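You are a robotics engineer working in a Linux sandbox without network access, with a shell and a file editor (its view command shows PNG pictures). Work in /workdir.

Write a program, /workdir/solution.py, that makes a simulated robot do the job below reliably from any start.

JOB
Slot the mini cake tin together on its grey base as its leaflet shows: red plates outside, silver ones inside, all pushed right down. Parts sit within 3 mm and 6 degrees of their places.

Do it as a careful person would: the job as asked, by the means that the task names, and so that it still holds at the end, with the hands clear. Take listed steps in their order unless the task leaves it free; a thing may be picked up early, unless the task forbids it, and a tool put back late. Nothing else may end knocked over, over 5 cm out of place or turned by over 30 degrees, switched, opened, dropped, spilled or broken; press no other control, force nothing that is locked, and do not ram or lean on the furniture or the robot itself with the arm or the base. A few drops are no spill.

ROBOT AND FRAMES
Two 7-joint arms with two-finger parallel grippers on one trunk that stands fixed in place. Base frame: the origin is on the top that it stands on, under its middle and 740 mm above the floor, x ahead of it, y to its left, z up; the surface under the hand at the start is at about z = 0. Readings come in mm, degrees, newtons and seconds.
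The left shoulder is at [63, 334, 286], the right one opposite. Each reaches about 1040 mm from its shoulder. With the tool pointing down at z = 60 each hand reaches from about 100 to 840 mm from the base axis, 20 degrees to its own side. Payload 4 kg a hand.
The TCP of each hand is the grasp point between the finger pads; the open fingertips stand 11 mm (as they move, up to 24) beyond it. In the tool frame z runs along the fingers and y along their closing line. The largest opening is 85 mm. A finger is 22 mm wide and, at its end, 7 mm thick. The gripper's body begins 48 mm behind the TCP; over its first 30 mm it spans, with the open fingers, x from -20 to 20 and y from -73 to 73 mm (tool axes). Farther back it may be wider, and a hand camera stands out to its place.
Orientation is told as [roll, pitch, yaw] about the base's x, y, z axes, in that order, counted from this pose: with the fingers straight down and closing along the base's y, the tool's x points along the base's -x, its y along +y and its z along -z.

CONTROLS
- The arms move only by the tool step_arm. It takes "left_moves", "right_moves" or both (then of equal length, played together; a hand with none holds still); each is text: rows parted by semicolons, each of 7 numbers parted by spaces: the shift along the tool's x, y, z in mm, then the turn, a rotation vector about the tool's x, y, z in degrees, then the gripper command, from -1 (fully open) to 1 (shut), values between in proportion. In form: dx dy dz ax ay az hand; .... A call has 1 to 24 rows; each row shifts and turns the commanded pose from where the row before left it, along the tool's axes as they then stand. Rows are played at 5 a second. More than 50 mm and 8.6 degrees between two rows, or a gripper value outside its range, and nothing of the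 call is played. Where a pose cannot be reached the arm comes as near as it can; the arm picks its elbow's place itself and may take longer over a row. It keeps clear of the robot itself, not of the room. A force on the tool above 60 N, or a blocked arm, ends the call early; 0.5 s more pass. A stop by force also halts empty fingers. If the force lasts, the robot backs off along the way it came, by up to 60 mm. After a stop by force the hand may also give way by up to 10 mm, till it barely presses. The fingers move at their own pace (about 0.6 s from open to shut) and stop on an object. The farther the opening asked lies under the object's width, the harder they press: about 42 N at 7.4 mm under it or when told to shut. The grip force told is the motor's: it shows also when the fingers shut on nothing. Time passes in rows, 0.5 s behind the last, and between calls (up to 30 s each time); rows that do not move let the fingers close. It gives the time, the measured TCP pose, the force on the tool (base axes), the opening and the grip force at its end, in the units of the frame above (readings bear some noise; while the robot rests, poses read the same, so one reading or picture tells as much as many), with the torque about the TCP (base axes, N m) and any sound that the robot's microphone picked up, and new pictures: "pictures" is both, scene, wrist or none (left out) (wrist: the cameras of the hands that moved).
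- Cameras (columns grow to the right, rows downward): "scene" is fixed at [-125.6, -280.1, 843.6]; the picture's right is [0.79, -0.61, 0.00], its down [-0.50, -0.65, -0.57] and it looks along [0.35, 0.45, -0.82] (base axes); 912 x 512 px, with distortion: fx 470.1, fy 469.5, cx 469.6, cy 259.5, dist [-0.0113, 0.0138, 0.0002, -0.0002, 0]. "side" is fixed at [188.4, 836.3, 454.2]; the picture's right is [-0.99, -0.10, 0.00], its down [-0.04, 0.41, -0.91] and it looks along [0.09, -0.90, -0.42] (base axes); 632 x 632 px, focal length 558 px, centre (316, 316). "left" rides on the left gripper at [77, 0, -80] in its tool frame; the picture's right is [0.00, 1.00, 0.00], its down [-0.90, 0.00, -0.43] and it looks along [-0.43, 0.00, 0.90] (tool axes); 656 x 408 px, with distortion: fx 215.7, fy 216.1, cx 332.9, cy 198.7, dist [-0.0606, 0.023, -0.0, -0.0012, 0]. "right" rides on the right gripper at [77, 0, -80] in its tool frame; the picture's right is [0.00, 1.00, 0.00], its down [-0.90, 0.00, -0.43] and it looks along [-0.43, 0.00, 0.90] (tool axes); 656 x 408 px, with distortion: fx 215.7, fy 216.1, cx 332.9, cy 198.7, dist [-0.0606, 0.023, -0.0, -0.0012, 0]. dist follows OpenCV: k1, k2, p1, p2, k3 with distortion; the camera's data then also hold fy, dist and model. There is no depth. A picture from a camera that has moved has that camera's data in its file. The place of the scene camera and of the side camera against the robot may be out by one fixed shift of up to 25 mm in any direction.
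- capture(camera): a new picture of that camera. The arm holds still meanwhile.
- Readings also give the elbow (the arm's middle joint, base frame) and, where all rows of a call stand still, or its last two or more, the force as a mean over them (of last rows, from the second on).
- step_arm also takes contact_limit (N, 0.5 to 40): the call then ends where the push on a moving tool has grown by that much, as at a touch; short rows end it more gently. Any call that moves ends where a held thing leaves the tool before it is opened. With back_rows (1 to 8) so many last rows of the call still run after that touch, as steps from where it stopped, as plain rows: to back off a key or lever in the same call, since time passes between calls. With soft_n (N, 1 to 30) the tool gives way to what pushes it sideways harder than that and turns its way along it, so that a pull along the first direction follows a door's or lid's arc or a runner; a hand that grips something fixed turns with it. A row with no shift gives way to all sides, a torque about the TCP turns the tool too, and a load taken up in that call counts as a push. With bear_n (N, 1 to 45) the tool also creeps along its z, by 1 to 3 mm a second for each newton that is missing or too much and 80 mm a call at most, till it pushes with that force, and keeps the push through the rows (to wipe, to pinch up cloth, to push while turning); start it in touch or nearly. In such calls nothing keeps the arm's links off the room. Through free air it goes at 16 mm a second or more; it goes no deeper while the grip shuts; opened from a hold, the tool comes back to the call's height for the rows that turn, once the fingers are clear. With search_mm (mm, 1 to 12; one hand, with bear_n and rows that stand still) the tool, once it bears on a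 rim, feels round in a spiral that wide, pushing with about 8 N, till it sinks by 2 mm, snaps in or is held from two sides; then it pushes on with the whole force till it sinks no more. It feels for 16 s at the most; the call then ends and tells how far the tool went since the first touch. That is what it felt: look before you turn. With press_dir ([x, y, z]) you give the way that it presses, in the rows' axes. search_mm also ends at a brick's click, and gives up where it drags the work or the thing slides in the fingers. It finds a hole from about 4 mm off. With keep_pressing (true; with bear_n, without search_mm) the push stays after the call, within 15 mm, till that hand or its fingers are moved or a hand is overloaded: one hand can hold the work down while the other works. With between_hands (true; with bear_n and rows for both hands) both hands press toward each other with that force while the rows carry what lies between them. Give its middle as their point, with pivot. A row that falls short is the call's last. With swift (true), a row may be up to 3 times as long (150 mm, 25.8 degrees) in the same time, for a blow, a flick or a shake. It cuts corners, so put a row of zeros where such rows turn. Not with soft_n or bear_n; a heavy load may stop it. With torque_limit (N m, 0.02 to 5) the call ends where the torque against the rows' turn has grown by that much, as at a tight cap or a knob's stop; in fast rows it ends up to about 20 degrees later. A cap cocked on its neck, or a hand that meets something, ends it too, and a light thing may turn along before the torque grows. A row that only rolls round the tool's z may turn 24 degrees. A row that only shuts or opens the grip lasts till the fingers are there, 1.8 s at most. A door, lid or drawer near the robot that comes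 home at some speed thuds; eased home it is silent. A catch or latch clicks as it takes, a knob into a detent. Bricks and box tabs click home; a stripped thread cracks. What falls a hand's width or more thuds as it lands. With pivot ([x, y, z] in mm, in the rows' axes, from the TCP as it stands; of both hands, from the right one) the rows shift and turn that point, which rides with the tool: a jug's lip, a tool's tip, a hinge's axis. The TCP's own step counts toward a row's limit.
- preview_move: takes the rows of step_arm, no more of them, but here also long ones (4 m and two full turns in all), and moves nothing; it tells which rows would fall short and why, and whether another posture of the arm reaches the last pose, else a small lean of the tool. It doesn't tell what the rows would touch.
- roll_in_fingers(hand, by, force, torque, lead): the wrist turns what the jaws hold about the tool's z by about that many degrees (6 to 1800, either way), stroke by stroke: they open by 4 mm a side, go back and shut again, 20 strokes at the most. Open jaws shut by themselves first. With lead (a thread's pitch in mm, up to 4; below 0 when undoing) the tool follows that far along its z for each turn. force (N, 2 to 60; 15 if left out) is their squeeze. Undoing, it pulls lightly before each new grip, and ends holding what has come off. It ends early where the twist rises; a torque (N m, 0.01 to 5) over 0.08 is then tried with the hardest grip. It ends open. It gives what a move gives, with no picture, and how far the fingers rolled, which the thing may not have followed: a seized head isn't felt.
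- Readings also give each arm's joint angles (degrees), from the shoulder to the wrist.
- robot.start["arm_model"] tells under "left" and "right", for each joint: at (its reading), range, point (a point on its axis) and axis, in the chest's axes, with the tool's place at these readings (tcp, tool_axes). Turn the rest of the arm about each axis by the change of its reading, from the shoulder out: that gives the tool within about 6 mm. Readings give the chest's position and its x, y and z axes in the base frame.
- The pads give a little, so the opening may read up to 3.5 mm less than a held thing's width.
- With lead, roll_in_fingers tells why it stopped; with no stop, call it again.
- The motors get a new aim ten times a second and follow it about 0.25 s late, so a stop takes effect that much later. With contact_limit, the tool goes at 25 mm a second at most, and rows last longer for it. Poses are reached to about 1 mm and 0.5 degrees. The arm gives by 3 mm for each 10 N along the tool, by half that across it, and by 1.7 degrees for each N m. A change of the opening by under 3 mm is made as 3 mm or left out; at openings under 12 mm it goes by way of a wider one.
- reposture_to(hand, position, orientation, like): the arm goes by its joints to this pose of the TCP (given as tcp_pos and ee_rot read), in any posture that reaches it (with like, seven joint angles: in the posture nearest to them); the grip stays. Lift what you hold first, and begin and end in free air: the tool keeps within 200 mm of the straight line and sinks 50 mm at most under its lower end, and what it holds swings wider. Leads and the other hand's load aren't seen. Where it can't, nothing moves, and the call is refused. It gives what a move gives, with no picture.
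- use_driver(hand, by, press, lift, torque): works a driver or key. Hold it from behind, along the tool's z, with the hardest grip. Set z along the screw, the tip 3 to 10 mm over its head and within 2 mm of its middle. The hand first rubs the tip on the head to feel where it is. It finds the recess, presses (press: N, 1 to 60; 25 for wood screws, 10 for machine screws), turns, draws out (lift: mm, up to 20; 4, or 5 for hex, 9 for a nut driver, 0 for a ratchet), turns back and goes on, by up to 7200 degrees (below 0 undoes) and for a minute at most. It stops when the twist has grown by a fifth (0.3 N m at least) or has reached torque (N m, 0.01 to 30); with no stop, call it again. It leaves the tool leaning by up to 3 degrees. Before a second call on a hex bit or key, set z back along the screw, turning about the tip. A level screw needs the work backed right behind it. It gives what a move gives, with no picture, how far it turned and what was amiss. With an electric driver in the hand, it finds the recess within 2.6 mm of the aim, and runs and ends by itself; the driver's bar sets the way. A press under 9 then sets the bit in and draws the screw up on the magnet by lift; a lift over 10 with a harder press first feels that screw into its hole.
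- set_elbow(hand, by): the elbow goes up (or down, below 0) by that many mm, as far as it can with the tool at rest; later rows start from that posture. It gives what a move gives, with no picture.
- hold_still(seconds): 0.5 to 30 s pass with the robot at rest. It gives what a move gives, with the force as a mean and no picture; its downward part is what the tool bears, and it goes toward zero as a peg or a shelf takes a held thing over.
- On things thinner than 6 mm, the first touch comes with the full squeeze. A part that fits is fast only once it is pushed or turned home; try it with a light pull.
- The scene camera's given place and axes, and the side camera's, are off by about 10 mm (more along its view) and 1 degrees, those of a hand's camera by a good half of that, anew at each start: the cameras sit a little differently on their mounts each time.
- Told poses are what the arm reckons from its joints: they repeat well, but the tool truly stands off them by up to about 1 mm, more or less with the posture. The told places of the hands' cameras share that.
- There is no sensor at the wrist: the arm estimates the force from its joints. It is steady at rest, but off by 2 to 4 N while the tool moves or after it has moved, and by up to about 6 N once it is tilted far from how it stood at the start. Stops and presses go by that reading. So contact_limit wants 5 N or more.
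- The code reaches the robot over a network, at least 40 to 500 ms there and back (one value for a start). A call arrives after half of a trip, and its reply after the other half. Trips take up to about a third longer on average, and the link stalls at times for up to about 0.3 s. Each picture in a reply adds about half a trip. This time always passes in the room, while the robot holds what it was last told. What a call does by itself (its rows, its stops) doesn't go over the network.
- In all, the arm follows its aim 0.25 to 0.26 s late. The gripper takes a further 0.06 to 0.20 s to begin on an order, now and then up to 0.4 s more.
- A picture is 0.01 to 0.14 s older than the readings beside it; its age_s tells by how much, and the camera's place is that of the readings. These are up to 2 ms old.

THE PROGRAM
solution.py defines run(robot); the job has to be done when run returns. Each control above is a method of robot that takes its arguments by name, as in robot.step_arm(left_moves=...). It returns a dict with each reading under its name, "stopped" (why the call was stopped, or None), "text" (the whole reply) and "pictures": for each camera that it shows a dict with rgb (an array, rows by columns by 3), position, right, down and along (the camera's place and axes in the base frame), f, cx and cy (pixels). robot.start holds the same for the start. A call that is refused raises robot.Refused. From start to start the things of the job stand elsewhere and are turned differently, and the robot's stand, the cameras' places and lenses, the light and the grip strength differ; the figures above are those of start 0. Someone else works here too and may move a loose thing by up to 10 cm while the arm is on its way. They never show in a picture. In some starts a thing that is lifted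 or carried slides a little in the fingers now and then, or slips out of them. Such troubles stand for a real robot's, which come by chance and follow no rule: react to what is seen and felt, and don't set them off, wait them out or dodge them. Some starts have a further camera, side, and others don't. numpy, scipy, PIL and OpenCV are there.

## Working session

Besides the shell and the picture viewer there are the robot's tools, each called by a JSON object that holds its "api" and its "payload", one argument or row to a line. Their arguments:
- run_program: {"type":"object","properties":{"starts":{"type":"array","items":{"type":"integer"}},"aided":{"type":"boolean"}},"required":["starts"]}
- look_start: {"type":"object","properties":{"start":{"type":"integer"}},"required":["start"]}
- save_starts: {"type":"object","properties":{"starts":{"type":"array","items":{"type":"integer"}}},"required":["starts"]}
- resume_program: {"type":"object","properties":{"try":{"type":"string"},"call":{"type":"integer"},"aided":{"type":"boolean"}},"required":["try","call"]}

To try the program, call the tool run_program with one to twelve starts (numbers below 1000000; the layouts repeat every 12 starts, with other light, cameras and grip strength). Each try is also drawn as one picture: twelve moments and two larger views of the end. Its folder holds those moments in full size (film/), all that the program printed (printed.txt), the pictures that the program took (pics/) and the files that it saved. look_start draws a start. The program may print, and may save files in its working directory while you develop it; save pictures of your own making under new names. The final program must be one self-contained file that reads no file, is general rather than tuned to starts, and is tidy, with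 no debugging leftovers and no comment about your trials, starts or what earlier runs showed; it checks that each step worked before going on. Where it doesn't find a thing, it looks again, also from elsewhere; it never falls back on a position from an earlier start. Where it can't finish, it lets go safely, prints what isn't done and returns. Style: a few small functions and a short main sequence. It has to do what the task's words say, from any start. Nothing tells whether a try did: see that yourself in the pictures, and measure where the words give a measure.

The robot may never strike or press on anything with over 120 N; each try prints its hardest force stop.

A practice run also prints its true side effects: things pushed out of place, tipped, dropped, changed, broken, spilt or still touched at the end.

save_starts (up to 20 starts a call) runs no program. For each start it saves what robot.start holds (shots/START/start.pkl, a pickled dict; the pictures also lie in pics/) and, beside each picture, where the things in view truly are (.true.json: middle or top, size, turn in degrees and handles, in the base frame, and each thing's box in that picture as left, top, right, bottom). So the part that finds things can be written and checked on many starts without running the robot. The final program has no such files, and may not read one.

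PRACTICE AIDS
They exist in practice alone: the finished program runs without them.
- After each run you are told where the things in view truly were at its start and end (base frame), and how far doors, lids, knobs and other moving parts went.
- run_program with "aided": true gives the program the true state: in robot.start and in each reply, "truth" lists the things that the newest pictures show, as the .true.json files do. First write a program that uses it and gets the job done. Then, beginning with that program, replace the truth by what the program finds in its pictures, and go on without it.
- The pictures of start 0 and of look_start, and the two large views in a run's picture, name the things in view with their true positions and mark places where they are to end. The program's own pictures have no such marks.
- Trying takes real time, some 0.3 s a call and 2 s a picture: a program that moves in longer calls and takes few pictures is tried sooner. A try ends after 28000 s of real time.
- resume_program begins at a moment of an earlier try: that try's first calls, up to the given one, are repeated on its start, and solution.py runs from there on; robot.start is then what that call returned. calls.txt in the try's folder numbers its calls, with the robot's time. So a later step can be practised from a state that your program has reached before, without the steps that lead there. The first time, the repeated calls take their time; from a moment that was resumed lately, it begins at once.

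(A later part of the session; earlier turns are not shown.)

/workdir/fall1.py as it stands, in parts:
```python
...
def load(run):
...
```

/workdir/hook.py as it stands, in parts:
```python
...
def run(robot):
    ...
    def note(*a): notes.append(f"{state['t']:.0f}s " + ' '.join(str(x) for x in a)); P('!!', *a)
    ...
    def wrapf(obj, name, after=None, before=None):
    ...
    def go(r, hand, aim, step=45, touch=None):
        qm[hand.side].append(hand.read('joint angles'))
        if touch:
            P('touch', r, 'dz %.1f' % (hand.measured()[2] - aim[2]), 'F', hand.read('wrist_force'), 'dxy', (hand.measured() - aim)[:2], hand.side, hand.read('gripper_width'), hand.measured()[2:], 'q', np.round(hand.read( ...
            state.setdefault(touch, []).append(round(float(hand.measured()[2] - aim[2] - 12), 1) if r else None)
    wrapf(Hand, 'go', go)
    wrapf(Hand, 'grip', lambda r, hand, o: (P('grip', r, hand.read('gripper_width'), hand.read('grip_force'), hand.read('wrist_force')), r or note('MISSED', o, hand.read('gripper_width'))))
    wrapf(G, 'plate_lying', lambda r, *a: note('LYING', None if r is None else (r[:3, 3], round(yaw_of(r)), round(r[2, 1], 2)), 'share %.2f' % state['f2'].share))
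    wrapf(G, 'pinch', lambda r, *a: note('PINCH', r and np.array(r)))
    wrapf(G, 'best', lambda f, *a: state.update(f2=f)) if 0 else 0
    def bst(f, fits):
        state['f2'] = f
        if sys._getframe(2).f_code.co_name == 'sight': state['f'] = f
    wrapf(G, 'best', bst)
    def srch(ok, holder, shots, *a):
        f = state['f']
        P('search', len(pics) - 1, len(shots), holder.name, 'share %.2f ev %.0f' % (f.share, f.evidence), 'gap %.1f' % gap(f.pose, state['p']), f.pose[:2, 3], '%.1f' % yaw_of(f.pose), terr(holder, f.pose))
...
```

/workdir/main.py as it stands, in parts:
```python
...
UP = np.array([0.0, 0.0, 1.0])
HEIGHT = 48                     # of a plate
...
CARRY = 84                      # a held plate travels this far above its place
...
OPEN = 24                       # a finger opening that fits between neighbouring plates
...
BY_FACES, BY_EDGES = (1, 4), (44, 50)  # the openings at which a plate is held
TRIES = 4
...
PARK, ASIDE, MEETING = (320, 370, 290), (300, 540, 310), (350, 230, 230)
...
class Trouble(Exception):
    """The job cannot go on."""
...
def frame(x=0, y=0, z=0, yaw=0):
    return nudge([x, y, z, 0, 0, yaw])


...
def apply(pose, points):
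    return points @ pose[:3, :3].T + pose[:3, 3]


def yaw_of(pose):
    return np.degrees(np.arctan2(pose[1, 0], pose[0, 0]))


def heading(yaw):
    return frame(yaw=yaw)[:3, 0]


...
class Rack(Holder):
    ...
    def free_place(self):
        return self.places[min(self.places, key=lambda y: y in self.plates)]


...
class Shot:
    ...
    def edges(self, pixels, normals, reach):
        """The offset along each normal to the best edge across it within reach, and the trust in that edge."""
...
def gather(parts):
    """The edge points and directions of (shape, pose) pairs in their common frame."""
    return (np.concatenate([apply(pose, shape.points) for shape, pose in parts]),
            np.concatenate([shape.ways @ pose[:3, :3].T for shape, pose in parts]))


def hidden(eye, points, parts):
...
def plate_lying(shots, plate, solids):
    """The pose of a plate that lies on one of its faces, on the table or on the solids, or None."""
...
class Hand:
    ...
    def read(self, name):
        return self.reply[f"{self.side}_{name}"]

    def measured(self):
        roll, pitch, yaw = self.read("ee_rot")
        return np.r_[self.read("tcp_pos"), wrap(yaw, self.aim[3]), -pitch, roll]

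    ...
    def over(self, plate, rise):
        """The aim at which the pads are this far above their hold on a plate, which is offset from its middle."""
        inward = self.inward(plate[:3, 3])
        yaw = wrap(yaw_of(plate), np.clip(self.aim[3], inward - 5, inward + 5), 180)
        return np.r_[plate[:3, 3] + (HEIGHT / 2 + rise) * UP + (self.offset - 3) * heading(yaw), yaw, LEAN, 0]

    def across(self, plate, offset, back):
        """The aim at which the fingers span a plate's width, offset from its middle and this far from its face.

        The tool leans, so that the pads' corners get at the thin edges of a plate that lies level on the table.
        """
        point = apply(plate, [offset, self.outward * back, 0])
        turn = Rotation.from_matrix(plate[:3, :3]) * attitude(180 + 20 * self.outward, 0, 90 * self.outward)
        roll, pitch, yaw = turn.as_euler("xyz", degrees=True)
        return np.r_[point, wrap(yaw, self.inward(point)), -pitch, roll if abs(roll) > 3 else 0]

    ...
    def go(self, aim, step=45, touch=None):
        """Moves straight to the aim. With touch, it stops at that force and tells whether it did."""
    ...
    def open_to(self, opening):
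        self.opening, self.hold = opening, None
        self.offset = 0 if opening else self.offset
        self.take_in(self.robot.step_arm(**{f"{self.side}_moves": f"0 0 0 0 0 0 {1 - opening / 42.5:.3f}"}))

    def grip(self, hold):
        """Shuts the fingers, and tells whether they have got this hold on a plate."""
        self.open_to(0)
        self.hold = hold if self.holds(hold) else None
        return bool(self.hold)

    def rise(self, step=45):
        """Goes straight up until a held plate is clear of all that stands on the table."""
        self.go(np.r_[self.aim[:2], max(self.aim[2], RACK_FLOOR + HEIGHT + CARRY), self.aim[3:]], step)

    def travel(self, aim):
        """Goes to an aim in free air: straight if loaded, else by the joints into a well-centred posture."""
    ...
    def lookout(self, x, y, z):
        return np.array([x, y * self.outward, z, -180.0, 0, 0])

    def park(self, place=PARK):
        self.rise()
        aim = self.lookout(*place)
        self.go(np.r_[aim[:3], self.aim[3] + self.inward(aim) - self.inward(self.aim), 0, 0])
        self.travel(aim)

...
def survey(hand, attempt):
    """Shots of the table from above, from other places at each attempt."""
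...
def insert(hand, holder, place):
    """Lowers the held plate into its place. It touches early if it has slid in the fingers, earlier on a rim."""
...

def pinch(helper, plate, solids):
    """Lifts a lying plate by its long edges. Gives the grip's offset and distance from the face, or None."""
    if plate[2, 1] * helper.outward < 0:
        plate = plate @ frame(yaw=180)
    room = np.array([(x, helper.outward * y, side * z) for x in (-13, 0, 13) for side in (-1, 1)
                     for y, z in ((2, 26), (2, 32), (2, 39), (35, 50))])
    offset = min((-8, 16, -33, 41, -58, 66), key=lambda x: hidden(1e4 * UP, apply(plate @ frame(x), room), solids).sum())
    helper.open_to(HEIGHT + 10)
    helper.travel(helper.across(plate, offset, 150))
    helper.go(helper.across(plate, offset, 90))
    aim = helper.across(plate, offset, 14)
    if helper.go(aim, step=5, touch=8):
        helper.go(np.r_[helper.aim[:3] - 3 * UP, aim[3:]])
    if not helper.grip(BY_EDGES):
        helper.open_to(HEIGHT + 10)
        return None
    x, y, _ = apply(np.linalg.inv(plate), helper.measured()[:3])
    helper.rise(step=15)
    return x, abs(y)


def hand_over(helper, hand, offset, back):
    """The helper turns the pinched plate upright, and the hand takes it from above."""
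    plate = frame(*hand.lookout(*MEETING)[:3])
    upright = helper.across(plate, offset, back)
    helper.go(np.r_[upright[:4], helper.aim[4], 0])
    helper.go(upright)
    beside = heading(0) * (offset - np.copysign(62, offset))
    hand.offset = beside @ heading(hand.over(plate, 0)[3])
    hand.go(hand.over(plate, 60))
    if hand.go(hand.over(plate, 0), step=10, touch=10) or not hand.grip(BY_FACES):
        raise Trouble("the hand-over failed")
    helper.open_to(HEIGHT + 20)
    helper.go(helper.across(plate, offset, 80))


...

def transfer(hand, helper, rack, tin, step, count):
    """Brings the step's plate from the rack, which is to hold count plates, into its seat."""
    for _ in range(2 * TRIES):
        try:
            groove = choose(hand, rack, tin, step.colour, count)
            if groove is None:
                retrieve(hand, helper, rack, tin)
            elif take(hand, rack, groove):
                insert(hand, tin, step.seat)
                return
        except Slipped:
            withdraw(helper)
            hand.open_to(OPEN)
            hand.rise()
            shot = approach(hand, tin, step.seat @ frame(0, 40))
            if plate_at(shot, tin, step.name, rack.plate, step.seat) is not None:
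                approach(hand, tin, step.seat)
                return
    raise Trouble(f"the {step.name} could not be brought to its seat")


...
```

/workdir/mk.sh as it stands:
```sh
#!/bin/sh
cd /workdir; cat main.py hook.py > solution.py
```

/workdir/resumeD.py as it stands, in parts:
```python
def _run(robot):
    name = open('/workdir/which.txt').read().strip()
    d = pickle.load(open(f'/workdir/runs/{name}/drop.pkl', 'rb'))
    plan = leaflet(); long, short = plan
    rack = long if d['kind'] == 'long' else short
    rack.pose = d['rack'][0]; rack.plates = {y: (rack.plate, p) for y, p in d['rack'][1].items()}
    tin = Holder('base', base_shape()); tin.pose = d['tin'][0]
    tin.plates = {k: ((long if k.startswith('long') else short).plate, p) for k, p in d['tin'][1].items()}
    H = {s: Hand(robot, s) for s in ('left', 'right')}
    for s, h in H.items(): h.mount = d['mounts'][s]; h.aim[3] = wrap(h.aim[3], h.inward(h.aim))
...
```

View /workdir/tmp.png

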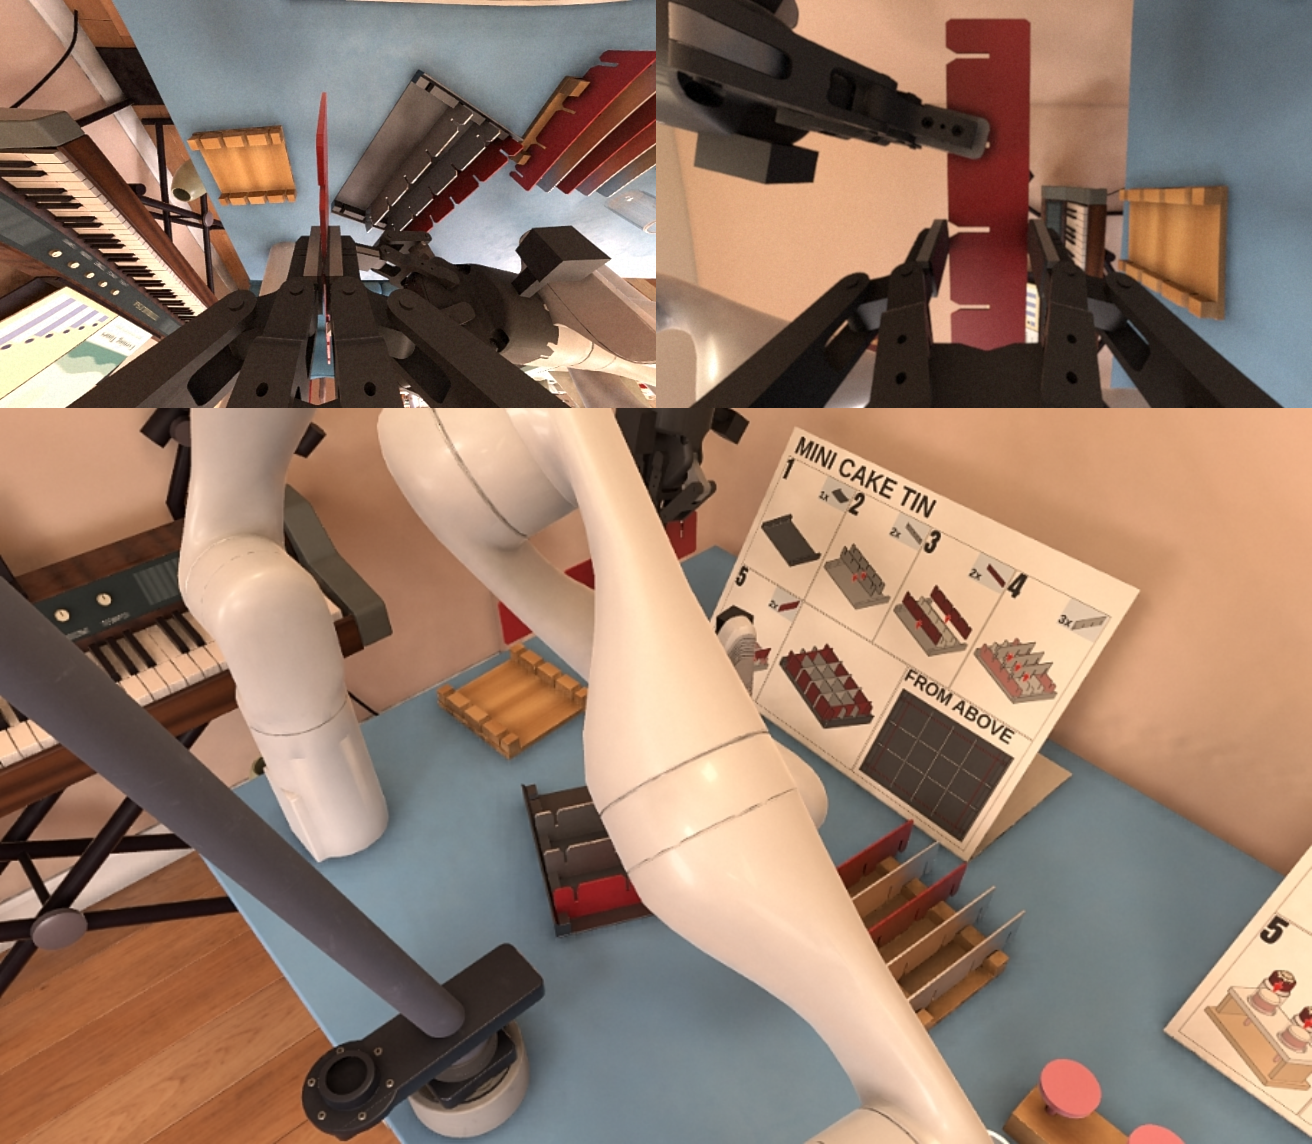

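```bash
cd /workdir
python - <<'E'
s = open('main.py').read()
s = s.replace("""    helper.go(helper.across(plate, offset, 80))
""", """    helper.go(helper.across(plate, offset, 60))
    hand.park(ASIDE)
    helper.go(np.r_[helper.aim[:4], 0, 0])
""")
open('main.py', 'w').write(s)
import re, pickle
for n in range(24, 36):
    L = [l.split() for l in open(f'runs/016_start{n}/calls.txt')]
    L = [l for l in L if l and l[0].isdigit()]
    caps = [i for i, l in enumerate(L) if l[-1] == 'capture']
    d = pickle.load(open(f'runs/016_start{n}/drop.pkl', 'rb'))
    print(n, L[caps[-7] - 2], d['side'], d['kind'], d['truth']['centre'], d['truth']['yaw'], d['truth'].get('tilt'))
E
./mk.sh; cat resumeD.py >> solution.py; echo 016_start35 > which.txt
```

```text
24 ['51', '140.7', 's', 'step_arm'] left long [280.0, 260.0, 32.0] 20.0 0
25 ['146', '312.0', 's', 'step_arm'] right short [290.0, -55.0, 53.0] -1.0 90
26 ['117', '284.9', 's', 'step_arm'] left long [282.0, 204.0, 33.0] -47.0 98
27 ['128', '298.5', 's', 'step_arm'] right short [314.0, -10.0, 28.0] 87.0 0
28 ['105', '226.2', 's', 'step_arm'] left long [308.0, 243.0, 1.0] -11.0 90
29 ['140', '336.5', 's', 'step_arm'] right short [304.0, -168.0, 47.0] 9.0 19
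30 ['182', '394.4', 's', 'step_arm'] right short [417.0, -45.0, 1.0] 6.0 90
31 ['212', '508.2', 's', 'step_arm'] right short [246.0, -64.0, 14.0] 30.0 57
32 ['146', '303.7', 's', 'step_arm'] right short [326.0, -96.0, 1.0] 8.0 90
33 ['105', '250.7', 's', 'step_arm'] left long [326.0, 213.0, 27.0] -45.0 89
34 ['105', '267.0', 's', 'step_arm'] left long [240.0, 209.0, 26.0] -27.0 90
35 ['51', '160.5', 's', 'step_arm'] left long [247.0, 148.0, 27.0] -49.0 96
```

{"api": "resume_program", "payload": {
  "try": "016_start35",
  "call": 51,
  "aided": true
}}

```text
start 35: the program ran to its end; ended at 324 s after 68 calls; force stops 0; side effects: none; picture: runs/027_start35/film.png
truly, at the start (base frame, mm): cake tin base middle [238.0, 25.0, 13.0], turned -83.0 degrees; long tin side middle [265.0, 297.0, 32.0], turned -21.0 degrees; long tin divider middle [278.0, 329.0, 32.0], turned -21.0 degrees; long tin divider middle [241.0, 234.0, 32.0], turned -21.0 degrees; long tin side middle [253.0, 265.0, 32.0], turned -21.0 degrees; short tin side middle [291.0, -230.0, 32.0], turned -14.0 degrees; short tin divider middle [274.0, -296.0, 32.0], turned -14.0 degrees; short tin divider middle [299.0, -197.0, 32.0], turned -14.0 degrees; short tin divider middle [282.0, -263.0, 32.0], turned -14.0 degrees; short tin side middle [307.0, -164.0, 32.0], turned -14.0 degrees; mini cake tin leaflet middle [516.0, -35.0, 133.0], turned -90.0 degrees; short plate rack middle [291.0, -230.0, 12.0], turned -14.0 degrees; long plate rack middle [259.0, 281.0, 12.0], turned -21.0 degrees; pusher middle [270.0, -395.0, 42.0], turned -90.0 degrees; pusher middle [271.0, -466.0, 42.0], turned -90.0 degrees; pusher block middle [270.0, -430.0, 16.0], turned -90.0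 degrees
truly, at the end (base frame, mm): cake tin base middle [238.0, 25.0, 13.0], turned -83.0 degrees; long tin side middle [265.0, 297.0, 32.0], turned -21.0 degrees; long tin divider middle [275.0, 329.0, 32.0], turned 159.0 degrees; long tin divider middle [213.0, 22.0, 28.0], turned -83.0 degrees; long tin side middle [253.0, 265.0, 32.0], turned -21.0 degrees; short tin side middle [291.0, -230.0, 32.0], turned -14.0 degrees; short tin divider middle [274.0, -296.0, 32.0], turned -14.0 degrees; short tin divider middle [299.0, -197.0, 32.0], turned -14.0 degrees; short tin divider middle [282.0, -263.0, 32.0], turned -14.0 degrees; short tin side middle [307.0, -164.0, 32.0], turned -14.0 degrees; pusher middle [270.0, -395.0, 42.0], turned -90.0 degrees; pusher middle [271.0, -466.0, 42.0], turned -90.0 degrees; pusher block middle [270.0, -430.0, 16.0], turned -90.0 degrees; push pop tube middle [180.0, -385.0, 33.0], turned -90.0 degrees; long plate rack middle [259.0, 281.0, 12.0], turned -21.0 degrees; push pop tube middle [180.0, -470.0, 33.0], turned -90.0 degrees
RECOVERED
179s LYING (array([245.3, 148.5,  26.7]), -48, np.float64(0.98)) share 0.81
224s PINCH [-6.8 16.1]
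t=324 fakes=0 pics=10 ins=[0.7 0.5] press=[0.9] grasp=[]
```

```bash
cd /workdir; python - <<'E'
s = open('resumeD.py').read()
s = s.replace("name = open('/workdir/which.txt').read().strip()", "clocks = {24: 140.7, 25: 312.0, 26: 284.9, 27: 298.5, 28: 226.2, 29: 336.5, 30: 394.4, 31: 508.2, 32: 303.7, 33: 250.7, 34: 267.0, 35: 160.5}\n    name = '016_start%d' % min(clocks, key=lambda n: abs(clocks[n] - robot.start['clock']))")
open('resumeD.py', 'w').write(s)
E
./mk.sh; cat resumeD.py >> solution.py
```

```text
(no output)
```

{"api": "resume_program", "payload": {
  "try": "016_start25",
  "call": 146,
  "aided": true
}}

```text
start 25: the program ran to its end; ended at 460 s after 69 calls; force stops 0; side effects: none; picture: runs/028_start25/film.png
truly, at the start (base frame, mm): cake tin base middle [290.0, 12.0, 13.0], turned -86.0 degrees; long tin side middle [290.0, 267.0, 32.0], turned -3.0 degrees; long tin divider middle [292.0, 301.0, 32.0], turned -3.0 degrees; long tin divider middle [286.0, 199.0, 32.0], turned -3.0 degrees; long tin side middle [288.0, 233.0, 32.0], turned -3.0 degrees; short tin side middle [236.0, -225.0, 32.0], turned -2.0 degrees; short tin divider middle [234.0, -293.0, 32.0], turned -2.0 degrees; short tin divider middle [238.0, -191.0, 32.0], turned -2.0 degrees; short tin divider middle [235.0, -259.0, 32.0], turned -2.0 degrees; short tin side middle [239.0, -157.0, 32.0], turned -2.0 degrees; mini cake tin leaflet middle [572.0, 101.0, 133.0], turned -96.0 degrees; pusher middle [320.0, -395.0, 42.0], turned -90.0 degrees; long plate rack middle [289.0, 250.0, 12.0], turned -3.0 degrees; short plate rack middle [236.0, -225.0, 12.0], turned -2.0 degrees; pusher middle [321.0, -466.0, 42.0], turned -90.0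 degrees; pusher block middle [320.0, -430.0, 16.0], turned -90.0 degrees
truly, at the end (base frame, mm): cake tin base middle [290.0, 12.0, 13.0], turned -86.0 degrees; long tin side middle [365.0, 17.0, 28.0], turned -86.0 degrees; long tin divider middle [266.0, 10.0, 28.0], turned -86.0 degrees; long tin divider middle [316.0, 13.0, 28.0], turned -86.0 degrees; long tin side middle [216.0, 6.0, 28.0], turned -86.0 degrees; short tin side middle [236.0, -228.0, 32.0], turned -2.0 degrees; short tin divider middle [294.0, -38.0, 28.0], turned 4.0 degrees; short tin divider middle [291.0, 12.0, 28.0], turned 4.0 degrees; short tin divider middle [234.0, -262.0, 32.0], turned 178.0 degrees; short tin side middle [239.0, -160.0, 32.0], turned -2.0 degrees; pusher middle [320.0, -395.0, 42.0], turned -90.0 degrees; pusher middle [321.0, -466.0, 42.0], turned -90.0 degrees; pusher block middle [320.0, -430.0, 16.0], turned -90.0 degrees; push pop tube middle [230.0, -385.0, 33.0], turned -90.0 degrees; push pop tube middle [230.0, -470.0, 33.0], turned -90.0 degrees; long plate rack middle [289.0, 250.0, 12.0], turned -3.0 degrees
RECOVERED
326s LYING (array([289.9, -56.2,  53.9]), -1, np.float64(-1.0)) share 0.83
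367s PINCH [-7.5 13.6]
t=460 fakes=0 pics=10 ins=[0.2 0.2] press=[0.4] grasp=[]
```

{"api": "resume_program", "payload": {
  "try": "016_start32",
  "call": 146,
  "aided": true
}}

```text
start 32: the program ran to its end; ended at 462 s after 70 calls; force stops 0; side effects: none; picture: runs/029_start32/film.png
truly, at the start (base frame, mm): cake tin base middle [317.0, 65.0, 13.0], turned -84.0 degrees; long tin side middle [292.0, 353.0, 32.0], turned 0.0 degrees; long tin divider middle [292.0, 387.0, 32.0], turned 0.0 degrees; long tin divider middle [293.0, 285.0, 32.0], turned 0.0 degrees; long tin side middle [293.0, 319.0, 32.0], turned 0.0 degrees; short tin side middle [379.0, -206.0, 32.0], turned 15.0 degrees; short tin divider middle [397.0, -271.0, 32.0], turned 15.0 degrees; short tin divider middle [370.0, -173.0, 32.0], turned 15.0 degrees; short tin divider middle [388.0, -238.0, 32.0], turned 15.0 degrees; short tin side middle [361.0, -140.0, 32.0], turned 15.0 degrees; mini cake tin leaflet middle [563.0, 157.0, 133.0], turned -89.0 degrees; short plate rack middle [379.0, -206.0, 12.0], turned 15.0 degrees; long plate rack middle [293.0, 336.0, 12.0], turned 0.0 degrees; pusher middle [320.0, -345.0, 42.0], turned -90.0 degrees; pusher middle [321.0, -416.0, 42.0], turned -90.0 degrees; pusher block middle [320.0, -380.0, 16.0], turned -90.0 degrees
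truly, at the end (base frame, mm): cake tin base middle [317.0, 67.0, 13.0], turned -85.0 degrees; long tin side middle [392.0, 74.0, 28.0], turned -85.0 degrees; long tin divider middle [342.0, 69.0, 28.0], turned -85.0 degrees; long tin divider middle [292.0, 64.0, 28.0], turned -85.0 degrees; long tin side middle [242.0, 60.0, 28.0], turned -85.0 degrees; short tin side middle [379.0, -206.0, 32.0], turned 15.0 degrees; short tin divider middle [326.0, -96.0, 1.0], turned 8.0 degrees; short tin divider middle [317.0, 67.0, 28.0], turned 6.0 degrees; short tin divider middle [388.0, -238.0, 32.0], turned 15.0 degrees; short tin side middle [361.0, -140.0, 32.0], turned 15.0 degrees; pusher middle [320.0, -345.0, 42.0], turned -90.0 degrees; pusher middle [321.0, -416.0, 42.0], turned -90.0 degrees; pusher block middle [320.0, -380.0, 16.0], turned -90.0 degrees; push pop tube middle [230.0, -335.0, 33.0], turned -90.0 degrees; push pop tube middle [230.0, -420.0, 33.0], turned -90.0 degrees; long plate rack middle [292.0, 334.0, 12.0], turned 0.0 degrees
Stopped dev limit
318s LYING (array([324.9, -96.1,   2.6]), 8, np.float64(-1.0)) share 0.83
357s MISSED (44, 50) 0.0
358s PINCH None
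388s LYING (array([324.8, -96. ,   1.6]), 8, np.float64(-1.0)) share 0.86
429s MISSED (44, 50) 0.0
430s PINCH None
t=462 fakes=0 pics=15 ins=None press=None grasp=[]
```

{"api": "resume_program", "payload": {
  "try": "016_start26",
  "call": 117,
  "aided": true
}}

```text
start 26: the program ran to its end; ended at 440 s after 68 calls; force stops 0; side effects: none; picture: runs/030_start26/film.png
truly, at the start (base frame, mm): cake tin base middle [345.0, 74.0, 13.0], turned 75.0 degrees; long tin side middle [337.0, 326.0, 32.0], turned 0.0 degrees; long tin divider middle [337.0, 360.0, 32.0], turned 0.0 degrees; long tin divider middle [337.0, 258.0, 32.0], turned 0.0 degrees; long tin side middle [337.0, 292.0, 32.0], turned 0.0 degrees; short tin side middle [247.0, -193.0, 32.0], turned -5.0 degrees; short tin divider middle [241.0, -261.0, 32.0], turned -5.0 degrees; short tin divider middle [250.0, -159.0, 32.0], turned -5.0 degrees; short tin divider middle [244.0, -227.0, 32.0], turned -5.0 degrees; short tin side middle [253.0, -125.0, 32.0], turned -5.0 degrees; mini cake tin leaflet middle [602.0, 155.0, 133.0], turned -90.0 degrees; long plate rack middle [337.0, 309.0, 12.0], turned 0.0 degrees; pusher middle [320.0, -345.0, 42.0], turned -90.0 degrees; short plate rack middle [247.0, -193.0, 12.0], turned -5.0 degrees; pusher middle [321.0, -416.0, 42.0], turned -90.0 degrees; pusher block middle [320.0, -380.0, 16.0], turned -90.0 degrees
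truly, at the end (base frame, mm): cake tin base middle [345.0, 74.0, 13.0], turned 75.0 degrees; long tin side middle [272.0, 94.0, 28.0], turned 75.0 degrees; long tin divider middle [369.0, 69.0, 28.0], turned -105.0 degrees; long tin divider middle [322.0, 81.0, 28.0], turned -105.0 degrees; long tin side middle [418.0, 55.0, 28.0], turned -105.0 degrees; short tin side middle [247.0, -193.0, 32.0], turned -5.0 degrees; short tin divider middle [241.0, -261.0, 32.0], turned -5.0 degrees; short tin divider middle [250.0, -159.0, 32.0], turned -5.0 degrees; short tin divider middle [244.0, -227.0, 32.0], turned -5.0 degrees; short tin side middle [253.0, -125.0, 32.0], turned -5.0 degrees; pusher middle [320.0, -345.0, 42.0], turned -90.0 degrees; pusher middle [321.0, -416.0, 42.0], turned -90.0 degrees; pusher block middle [320.0, -380.0, 16.0], turned -90.0 degrees; push pop tube middle [230.0, -335.0, 33.0], turned -90.0 degrees; push pop tube middle [230.0, -420.0, 33.0], turned -90.0 degrees; long plate rack middle [337.0, 313.0, 12.0], turned 0.0 degrees
RECOVERED
303s LYING (array([283. , 205.6,  33.4]), -47, np.float64(0.96)) share 0.76
341s PINCH [-7.6 13.5]
t=440 fakes=0 pics=10 ins=[0.3 6.8] press=[0.7] grasp=[]
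```

```bash
cd /workdir; grep -v "pshare\|plate \|search" runs/029_start32/log.txt | cut -c1-250 | tail -16; python - <<'E'
import cv2, numpy as np
d='runs/029_start32/'
a=[cv2.imread(d+f'snap_pinch_{c}.png') for c in ('left','scene')]
cv2.imwrite('tmp.png',np.vstack([cv2.resize(a[0],(912,567)),a[1]]))
E
```

```text
 318.2 !! LYING (array([324.9, -96.1,   2.6]), 8, np.float64(-1.0)) share 0.83
 354.5 touch True dz 24.3 F [0.0, -2.4, 1.5] dxy [-0.4 -0.4] left 58.0 [  41.  -352.7  -20.2    0.4] q [ 48.  50.  -6.  87. -16.  55. 131.]
 356.9 grip False 0.0 34.8 [1.4, -0.9, -0.6]
 356.9 !! MISSED (44, 50) 0.0
 358.4 !! PINCH None
 388.1 !! LYING (array([324.8, -96. ,   1.6]), 8, np.float64(-1.0)) share 0.86
 426.5 touch True dz 24.8 F [0.0, -1.8, 1.0] dxy [-0.  -0.4] left 58.3 [  40.5 -352.5  -20.1    0.3] q [ 48.  50.  -6.  88. -16.  55. 131.]
 428.9 grip False 0.0 33.1 [0.6, -2.7, -0.7]
 428.9 !! MISSED (44, 50) 0.0
 430.4 !! PINCH None
```

View /workdir/tmp.png

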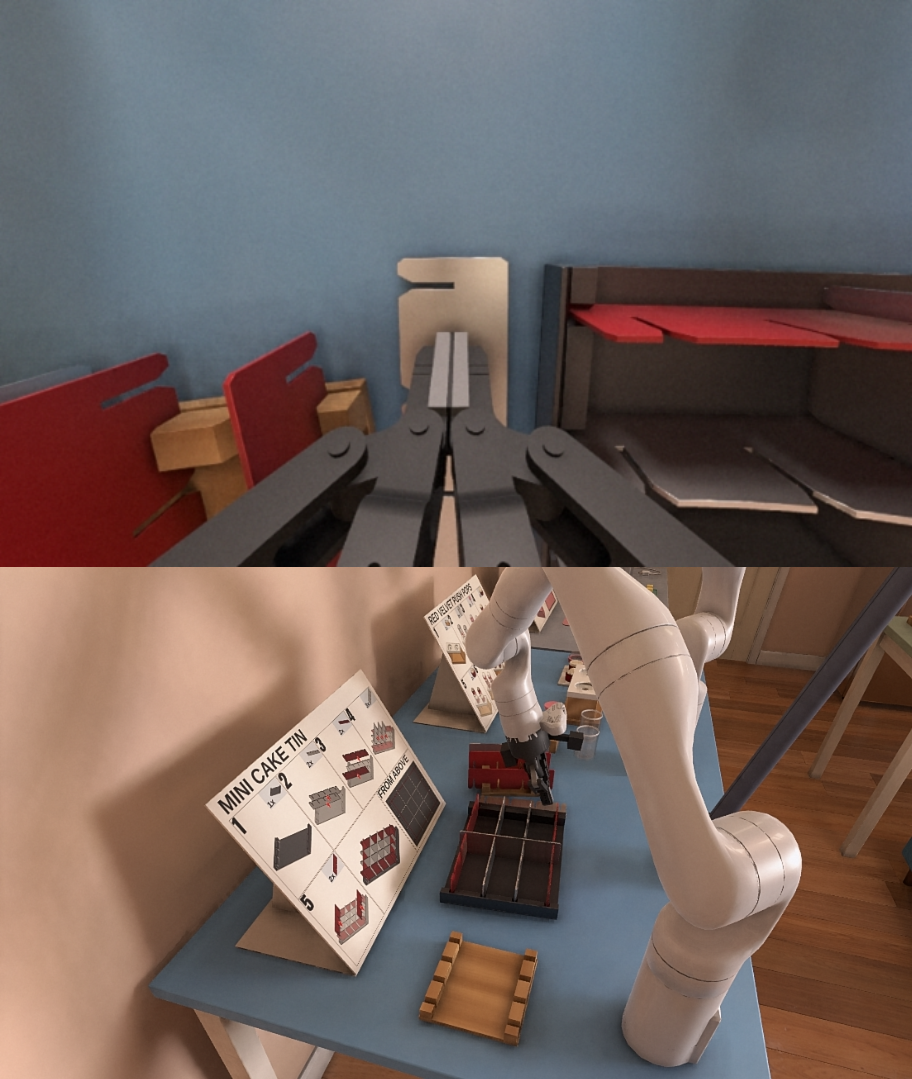

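```bash
cd /workdir
python - <<'E'
s = open('main.py').read()
old = s[s.index("    room = np.array([(x, helper"):s.index("    if helper.go(aim, step=5, touch=8):")]
new = '''    room = np.array([(x, helper.outward * y, side * z) for x in (-13, 0, 13) for side in (-1, 1)
                     for y, z in ((2, 29), (2, 33), (8, 36), (14, 39), (20, 42), (35, 50))])
    offset, shift = min(((x, z) for x in (-8, 16, -33, 41, -58, 66) for z in (0, -3, 3)),
                        key=lambda spot: hidden(1e4 * UP, apply(plate @ frame(spot[0], 0, spot[1]), room), solids).sum())
    plate = plate @ frame(z=shift)
    helper.open_to(HEIGHT + 10)
    helper.travel(helper.across(plate, offset, 150))
    helper.go(helper.across(plate, offset, 90))
    aim = helper.across(plate, offset, 14)
'''
s = s.replace(old, new)
open('main.py', 'w').write(s)
E
./mk.sh; cat resumeD.py >> solution.py
```

```text
(no output)
```

{"api": "resume_program", "payload": {
  "try": "016_start32",
  "call": 146,
  "aided": true
}}

```text
start 32: the program ran to its end; ended at 449 s after 70 calls; force stops 0; side effects: none; picture: runs/031_start32/film.png
truly, at the start (base frame, mm): cake tin base middle [317.0, 65.0, 13.0], turned -84.0 degrees; long tin side middle [292.0, 353.0, 32.0], turned 0.0 degrees; long tin divider middle [292.0, 387.0, 32.0], turned 0.0 degrees; long tin divider middle [293.0, 285.0, 32.0], turned 0.0 degrees; long tin side middle [293.0, 319.0, 32.0], turned 0.0 degrees; short tin side middle [379.0, -206.0, 32.0], turned 15.0 degrees; short tin divider middle [397.0, -271.0, 32.0], turned 15.0 degrees; short tin divider middle [370.0, -173.0, 32.0], turned 15.0 degrees; short tin divider middle [388.0, -238.0, 32.0], turned 15.0 degrees; short tin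 side middle [361.0, -140.0, 32.0], turned 15.0 degrees; mini cake tin leaflet middle [563.0, 157.0, 133.0], turned -89.0 degrees; short plate rack middle [379.0, -206.0, 12.0], turned 15.0 degrees; long plate rack middle [293.0, 336.0, 12.0], turned 0.0 degrees; pusher middle [320.0, -345.0, 42.0], turned -90.0 degrees; pusher middle [321.0, -416.0, 42.0], turned -90.0 degrees; pusher block middle [320.0, -380.0, 16.0], turned -90.0 degrees
truly, at the end (base frame, mm): cake tin base middle [317.0, 65.0, 13.0], turned -84.0 degrees; long tin side middle [392.0, 73.0, 28.0], turned -84.0 degrees; long tin divider middle [342.0, 68.0, 28.0], turned -84.0 degrees; long tin divider middle [292.0, 63.0, 28.0], turned -84.0 degrees; long tin side middle [242.0, 58.0, 28.0], turned -84.0 degrees; short tin side middle [379.0, -206.0, 32.0], turned 15.0 degrees; short tin divider middle [326.0, -96.0, 1.0], turned 8.0 degrees; short tin divider middle [317.0, 65.0, 28.0], turned 6.0 degrees; short tin divider middle [388.0, -238.0, 32.0], turned 15.0 degrees; short tin side middle [361.0, -141.0, 32.0], turned 15.0 degrees; pusher middle [320.0, -345.0, 42.0], turned -90.0 degrees; pusher middle [321.0, -416.0, 42.0], turned -90.0 degrees; pusher block middle [320.0, -380.0, 16.0], turned -90.0 degrees; push pop tube middle [230.0, -335.0, 33.0], turned -90.0 degrees; push pop tube middle [230.0, -420.0, 33.0], turned -90.0 degrees; long plate rack middle [292.0, 334.0, 12.0], turned 0.0 degrees
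Stopped dev limit
318s LYING (array([324.9, -96.2,   2.5]), 8, np.float64(-1.0)) share 0.85
354s MISSED (44, 50) 0.0
355s PINCH None
383s LYING (array([325. , -96.2,   2.1]), 8, np.float64(-1.0)) share 0.85
417s MISSED (44, 50) 0.0
419s PINCH None
t=449 fakes=0 pics=15 ins=None press=None grasp=[]
```

{"api": "resume_program", "payload": {
  "try": "016_start30",
  "call": 182,
  "aided": true
}}

```text
start 30: the program ran to its end; ended at 563 s after 70 calls; force stops 0; side effects: none; picture: runs/032_start30/film.png
truly, at the start (base frame, mm): cake tin base middle [302.0, 70.0, 13.0], turned -173.0 degrees; long tin side middle [347.0, 329.0, 32.0], turned -13.0 degrees; long tin divider middle [354.0, 362.0, 32.0], turned -13.0 degrees; long tin divider middle [331.0, 263.0, 32.0], turned -13.0 degrees; long tin side middle [339.0, 296.0, 32.0], turned -13.0 degrees; short tin side middle [381.0, -188.0, 32.0], turned -39.0 degrees; short tin divider middle [339.0, -241.0, 32.0], turned -39.0 degrees; short tin divider middle [403.0, -161.0, 32.0], turned -39.0 degrees; short tin divider middle [360.0, -214.0, 32.0], turned -39.0 degrees; short tin side middle [424.0, -135.0, 32.0], turned -39.0 degrees; short plate rack middle [381.0, -188.0, 12.0], turned -39.0 degrees; long plate rack middle [343.0, 313.0, 12.0], turned -13.0 degrees; mini cake tin leaflet middle [610.0, 97.0, 133.0], turned -89.0 degrees; pusher middle [320.0, -345.0, 42.0], turned -90.0 degrees; pusher middle [321.0, -416.0, 42.0], turned -90.0 degrees; pusher block middle [320.0, -380.0, 16.0], turned -90.0 degrees
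truly, at the end (base frame, mm): cake tin base middle [301.0, 73.0, 13.0], turned -172.0 degrees; long tin side middle [291.0, 147.0, 28.0], turned 8.0 degrees; long tin divider middle [298.0, 98.0, 28.0], turned 8.0 degrees; long tin divider middle [305.0, 48.0, 28.0], turned 8.0 degrees; long tin side middle [312.0, 0.0, 28.0], turned 8.0 degrees; short tin side middle [379.0, -190.0, 32.0], turned -39.0 degrees; short tin divider middle [302.0, 74.0, 28.0], turned 98.0 degrees; short tin divider middle [253.0, 67.0, 28.0], turned 98.0 degrees; short tin divider middle [351.0, 81.0, 28.0], turned 98.0 degrees; short tin side middle [416.0, -34.0, 1.0], turned 7.0 degrees; pusher middle [320.0, -345.0, 42.0], turned -90.0 degrees; pusher middle [321.0, -416.0, 42.0], turned -90.0 degrees; pusher block middle [320.0, -380.0, 16.0], turned -90.0 degrees; push pop tube middle [230.0, -335.0, 33.0], turned -90.0 degrees; push pop tube middle [230.0, -420.0, 33.0], turned -90.0 degrees; long plate rack middle [343.0, 312.0, 12.0], turned -13.0 degrees
Stopped dev limit
412s LYING (array([416.6, -47.5,   0.4]), 6, np.float64(-1.0)) share 0.77
452s MISSED (44, 50) 0.0
454s PINCH None
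486s LYING (array([415.8, -35.4,  -0. ]), 7, np.float64(-1.0)) share 0.74
524s MISSED (44, 50) 0.0
526s PINCH None
t=563 fakes=0 pics=15 ins=None press=None grasp=[]
```

{"api": "resume_program", "payload": {
  "try": "016_start31",
  "call": 212,
  "aided": true
}}

```text
start 31: the program ran to its end; ended at 686 s after 72 calls; force stops 0; side effects: none; picture: runs/033_start31/film.png
truly, at the start (base frame, mm): cake tin base middle [276.0, 76.0, 13.0], turned 27.0 degrees; long tin side middle [278.0, 376.0, 32.0], turned -2.0 degrees; long tin divider middle [279.0, 410.0, 32.0], turned -2.0 degrees; long tin divider middle [275.0, 308.0, 32.0], turned -2.0 degrees; long tin side middle [277.0, 342.0, 32.0], turned -2.0 degrees; short tin side middle [276.0, -179.0, 32.0], turned 15.0 degrees; short tin divider middle [293.0, -245.0, 32.0], turned 15.0 degrees; short tin divider middle [267.0, -147.0, 32.0], turned 15.0 degrees; short tin divider middle [284.0, -212.0, 32.0], turned 15.0 degrees; short tin side middle [258.0, -114.0, 32.0], turned 15.0 degrees; mini cake tin leaflet middle [590.0, 86.0, 133.0], turned -91.0 degrees; long plate rack middle [277.0, 359.0, 12.0], turned -2.0 degrees; short plate rack middle [276.0, -179.0, 12.0], turned 15.0 degrees; pusher middle [320.0, -345.0, 42.0], turned -90.0 degrees; pusher middle [321.0, -416.0, 42.0], turned -90.0 degrees; pusher block middle [320.0, -380.0, 16.0], turned -90.0 degrees
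truly, at the end (base frame, mm): cake tin base middle [275.0, 79.0, 13.0], turned 26.0 degrees; long tin side middle [242.0, 146.0, 28.0], turned 26.0 degrees; long tin divider middle [265.0, 101.0, 28.0], turned 26.0 degrees; long tin divider middle [286.0, 57.0, 28.0], turned 26.0 degrees; long tin side middle [309.0, 13.0, 28.0], turned 26.0 degrees; short tin side middle [365.0, 124.0, 28.0], turned 116.0 degrees; short tin divider middle [275.0, 79.0, 28.0], turned 116.0 degrees; short tin divider middle [320.0, 101.0, 28.0], turned 116.0 degrees; short tin divider middle [230.0, 57.0, 28.0], turned 116.0 degrees; short tin side middle [248.0, -67.0, 3.0], turned 31.0 degrees; pusher middle [320.0, -345.0, 42.0], turned -90.0 degrees; pusher middle [321.0, -416.0, 42.0], turned -90.0 degrees; pusher block middle [320.0, -380.0, 16.0], turned -90.0 degrees; push pop tube middle [230.0, -335.0, 33.0], turned -90.0 degrees; push pop tube middle [230.0, -420.0, 33.0], turned -90.0 degrees; long plate rack middle [277.0, 357.0, 12.0], turned -2.0 degrees
Stopped dev limit
527s LYING (array([245.3, -63.9,  14. ]), 30, np.float64(-0.82)) share 0.62
568s MISSED (44, 50) 0.0
571s PINCH None
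587s RELOOK rack of short plates share 0.76 gap 8.4
606s LYING (array([247.7, -68.2,   3.2]), 30, np.float64(-1.0)) share 0.69
646s MISSED (44, 50) 0.0
649s PINCH None
t=686 fakes=0 pics=16 ins=None press=None grasp=[]
```

```bash
cd /workdir; for r in 031_start32 032_start30 033_start31; do grep  "touch\|grip" runs/$r/log.txt | cut -c1-180 ; done; python - <<'E'
import cv2, numpy as np
a=[cv2.imread(f'runs/{d}/snap_pinch_left.png') for d in ('031_start32','032_start30','033_start31')]
a.append(cv2.resize(cv2.imread('runs/032_start30/snap_pinch_scene.png'),(656,408)))
cv2.imwrite('tmp.png',np.vstack([np.hstack(a[:2]),np.hstack(a[2:])]))
E
```

```text
 351.3 touch True dz 24.0 F [-0.4, -2.1, 0.7] dxy [0.1 0. ] left 58.0 [  40.6 -352.8  -20.1    0.1] q [ 49.  50.  -5.  87. -16.  55. 131.]
 353.6 grip False 0.0 34.1 [0.3, -2.8, -0.6]
 415.0 touch True dz 23.7 F [1.0, -1.1, 1.9] dxy [-0.  -0.1] left 58.3 [  40.1 -352.8  -19.9    0.2] q [ 51.  49.  -6.  90. -17.  53. 129.]
 417.3 grip False 0.0 34.8 [0.2, -0.5, 0.7]
 449.8 touch True dz 15.6 F [-0.1, 0.6, 1.2] dxy [-0.9 -0.2] left 58.0 [  30.1 -354.5  -20.1    0.3] q [ 33.  56. -12.  76.  -5.  63. 136.]
 452.5 grip False 0.0 11.9 [0.8, 1.6, 2.6]
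 521.9 touch True dz 18.7 F [0.3, -1.1, 2.4] dxy [ 0.6 -0.7] left 58.0 [  32.6 -353.6  -19.8    0.4] q [ 32.  54. -12.  78.  -5.  62. 136.]
 524.3 grip False 0.0 15.6 [0.8, 0.4, -0.8]
 565.0 touch True dz 11.6 F [3.1, 2.5, 3.9] dxy [ 3.7 -5.9] left 57.7 [  39.  -318.2  -15.6   35.6] q [ 41.  65. -26.  67.   4.  84.  82.]
 568.0 grip False 0.0 19.0 [4.9, -1.0, 2.4]
 643.1 touch True dz 14.9 F [0.9, 0.1, 2.5] dxy [ 0.1 -1.9] left 58.1 [  32.  -328.4  -19.3    4.4] q [ 44.  46. -10. 101. -17.  42. 111.]
 646.1 grip False 0.0 18.9 [0.9, 0.7, 4.5]
```

View /workdir/tmp.png

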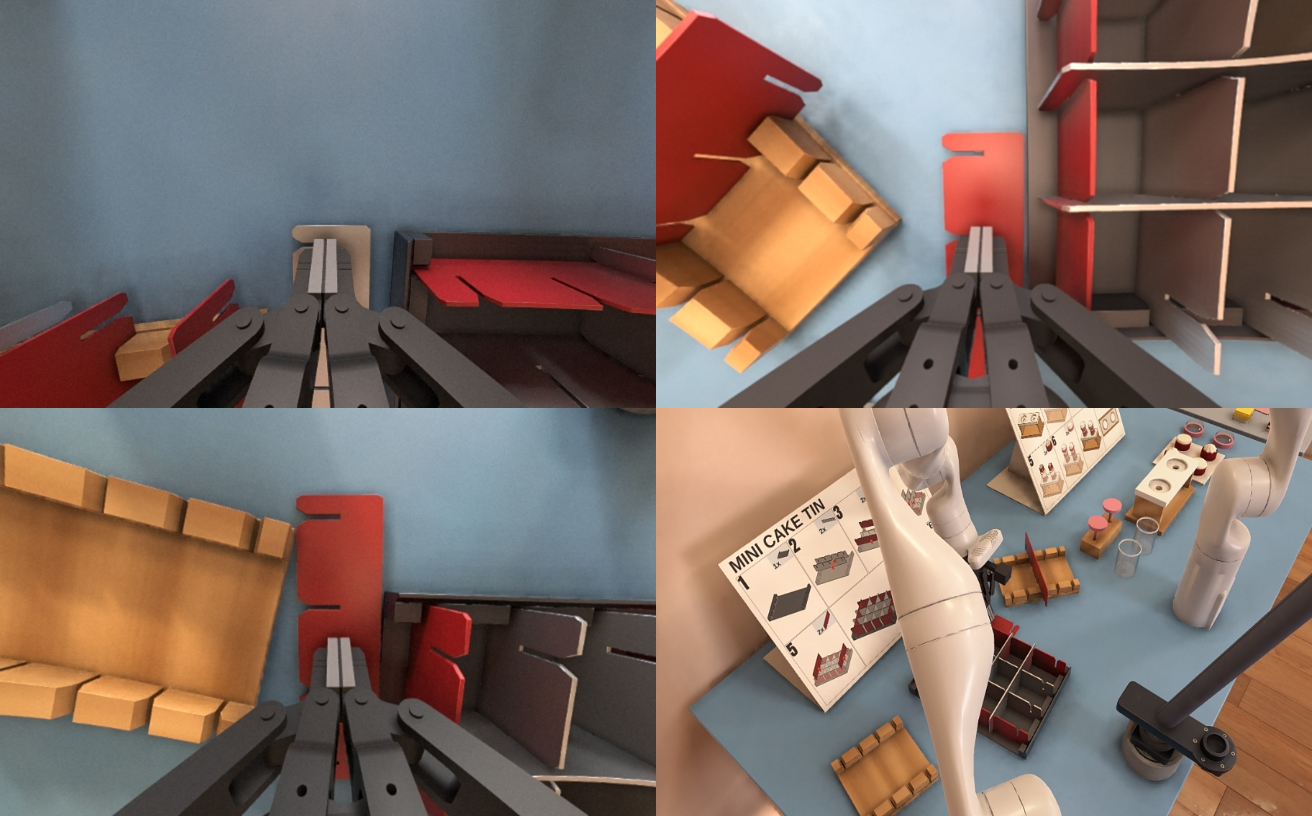

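```bash
cd /workdir
cp main.py main_v3a.py
python - <<'E'
s = open('main.py').read()
old = s[s.index("def pinch(helper"):s.index("def transfer(")]
new = '''def way_out(plate, solids):
    """The shift along its length and toward the robot that leaves room to pinch a lying plate at its middle."""
    way = -np.sign(plate[0, 0]) * heading(yaw_of(plate))
    along, height, across = apply(np.linalg.inv(plate), gather(solids)[0]).T
    along, height = along * -np.sign(plate[0, 0]), height * np.sign(plate[2, 1])
    beside = along[(height > 2) & (abs(across) < np.interp(height, (18, 50), (38, 72)))]
    ahead = along[(height > 2) & (abs(across) < 18) & (along > 0)]
    for distance in range(0, int(min(plate[0, 3] - 100, *ahead - 100, 400)), 10):
        if all(abs(beside - distance) > 40):
            return distance * way
    return 0 * way


def drag(hand, plate, shift):
    """Slides a lying plate over the table under the shut fingertips."""
    hand.open_to(0)
    hand.travel(hand.over(plate, CARRY))
    hand.go(hand.over(plate, 30))
    hand.go(hand.over(plate, -10), step=5, touch=8)
    hand.go(np.r_[hand.aim[:3] - 3 * UP, hand.aim[3:]])
    hand.go(np.r_[hand.aim[:3] + shift, hand.aim[3:]], step=10)
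    hand.rise()
    hand.open_to(OPEN)


def pinch(helper, plate):
    """Lifts a lying plate by its long edges. Gives the distance of the TCP from its face, or None."""
    if plate[2, 1] * helper.outward < 0:
        plate = plate @ frame(yaw=180)
    helper.open_to(HEIGHT + 10)
    helper.travel(helper.across(plate, 150))
    helper.go(helper.across(plate, 90))
    aim = helper.across(plate, 14)
    if helper.go(aim, step=5, touch=8):
        helper.go(np.r_[helper.aim[:3] - 3 * UP, aim[3:]])
    if not helper.grip(BY_EDGES):
        helper.open_to(HEIGHT + 10)
        return None
    back = abs(apply(np.linalg.inv(plate), helper.measured()[:3])[1])
    helper.rise(step=15)
    return back


def hand_over(helper, hand, back):
    """The helper turns the pinched plate upright, and the hand takes it from above, beside the helper's grip."""
    plate = frame(*hand.lookout(*MEETING)[:3])
    upright = helper.across(plate, back)
    helper.go(np.r_[upright[:4], helper.aim[4], 0])
    helper.go(upright)
    hand.offset = 54 * heading(hand.over(plate, 0)[3])[0]
    hand.go(hand.over(plate, 60))
    if hand.go(hand.over(plate, 0), step=10, touch=10) or not hand.grip(BY_FACES):
        raise Trouble("the hand-over failed")
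    helper.open_to(HEIGHT + 20)
    helper.go(helper.across(plate, 60))
    hand.park(ASIDE)
    helper.go(np.r_[helper.aim[:4], 0, 0])


def locate(hand, rack, solids):
    for attempt in range(TRIES):
        plate = plate_lying(survey(hand, attempt), rack.plate, solids)
        if plate is not None:
            return plate
    raise Trouble(f"a plate from the {rack.name} is not found where it could be picked up")


def retrieve(hand, helper, rack, tin):
    """Looks for a fallen plate, and tries to stand it back in its rack."""
    solids = rack.solids() + tin.solids()
    plate = locate(hand, rack, solids)
    shift = way_out(plate, solids)
    if shift.any():
        drag(hand, plate, shift)
        plate = locate(hand, rack, solids)
    hand.park(ASIDE)
    back = pinch(helper, plate)
    if back:
        hand_over(helper, hand, back)
    helper.park()
    helper.open_to(OPEN)
    if back:
        insert(hand, rack, rack.free_place())
        hand.rise()


'''
s = s.replace(old, new)
s = s.replace("def across(self, plate, offset, back):", "def across(self, plate, back):")
s = s.replace("span a plate's width, offset from its middle and this far", "span a plate's width beside its middle slot, this far")
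s = s.replace("point = apply(plate, [offset, self.outward * back, 0])", "point = apply(plate, [-8, self.outward * back, 0])")
open('main.py', 'w').write(s)
s = open('hook.py').read()
s = s.replace("    wrapf(G, 'pinch',", "    wrapf(G, 'way_out', lambda r, *a: note('WAY', r))\n    wrapf(G, 'pinch',")
open('hook.py', 'w').write(s)
E
./mk.sh; cat resumeD.py >> solution.py
```

```text
(no output)
```

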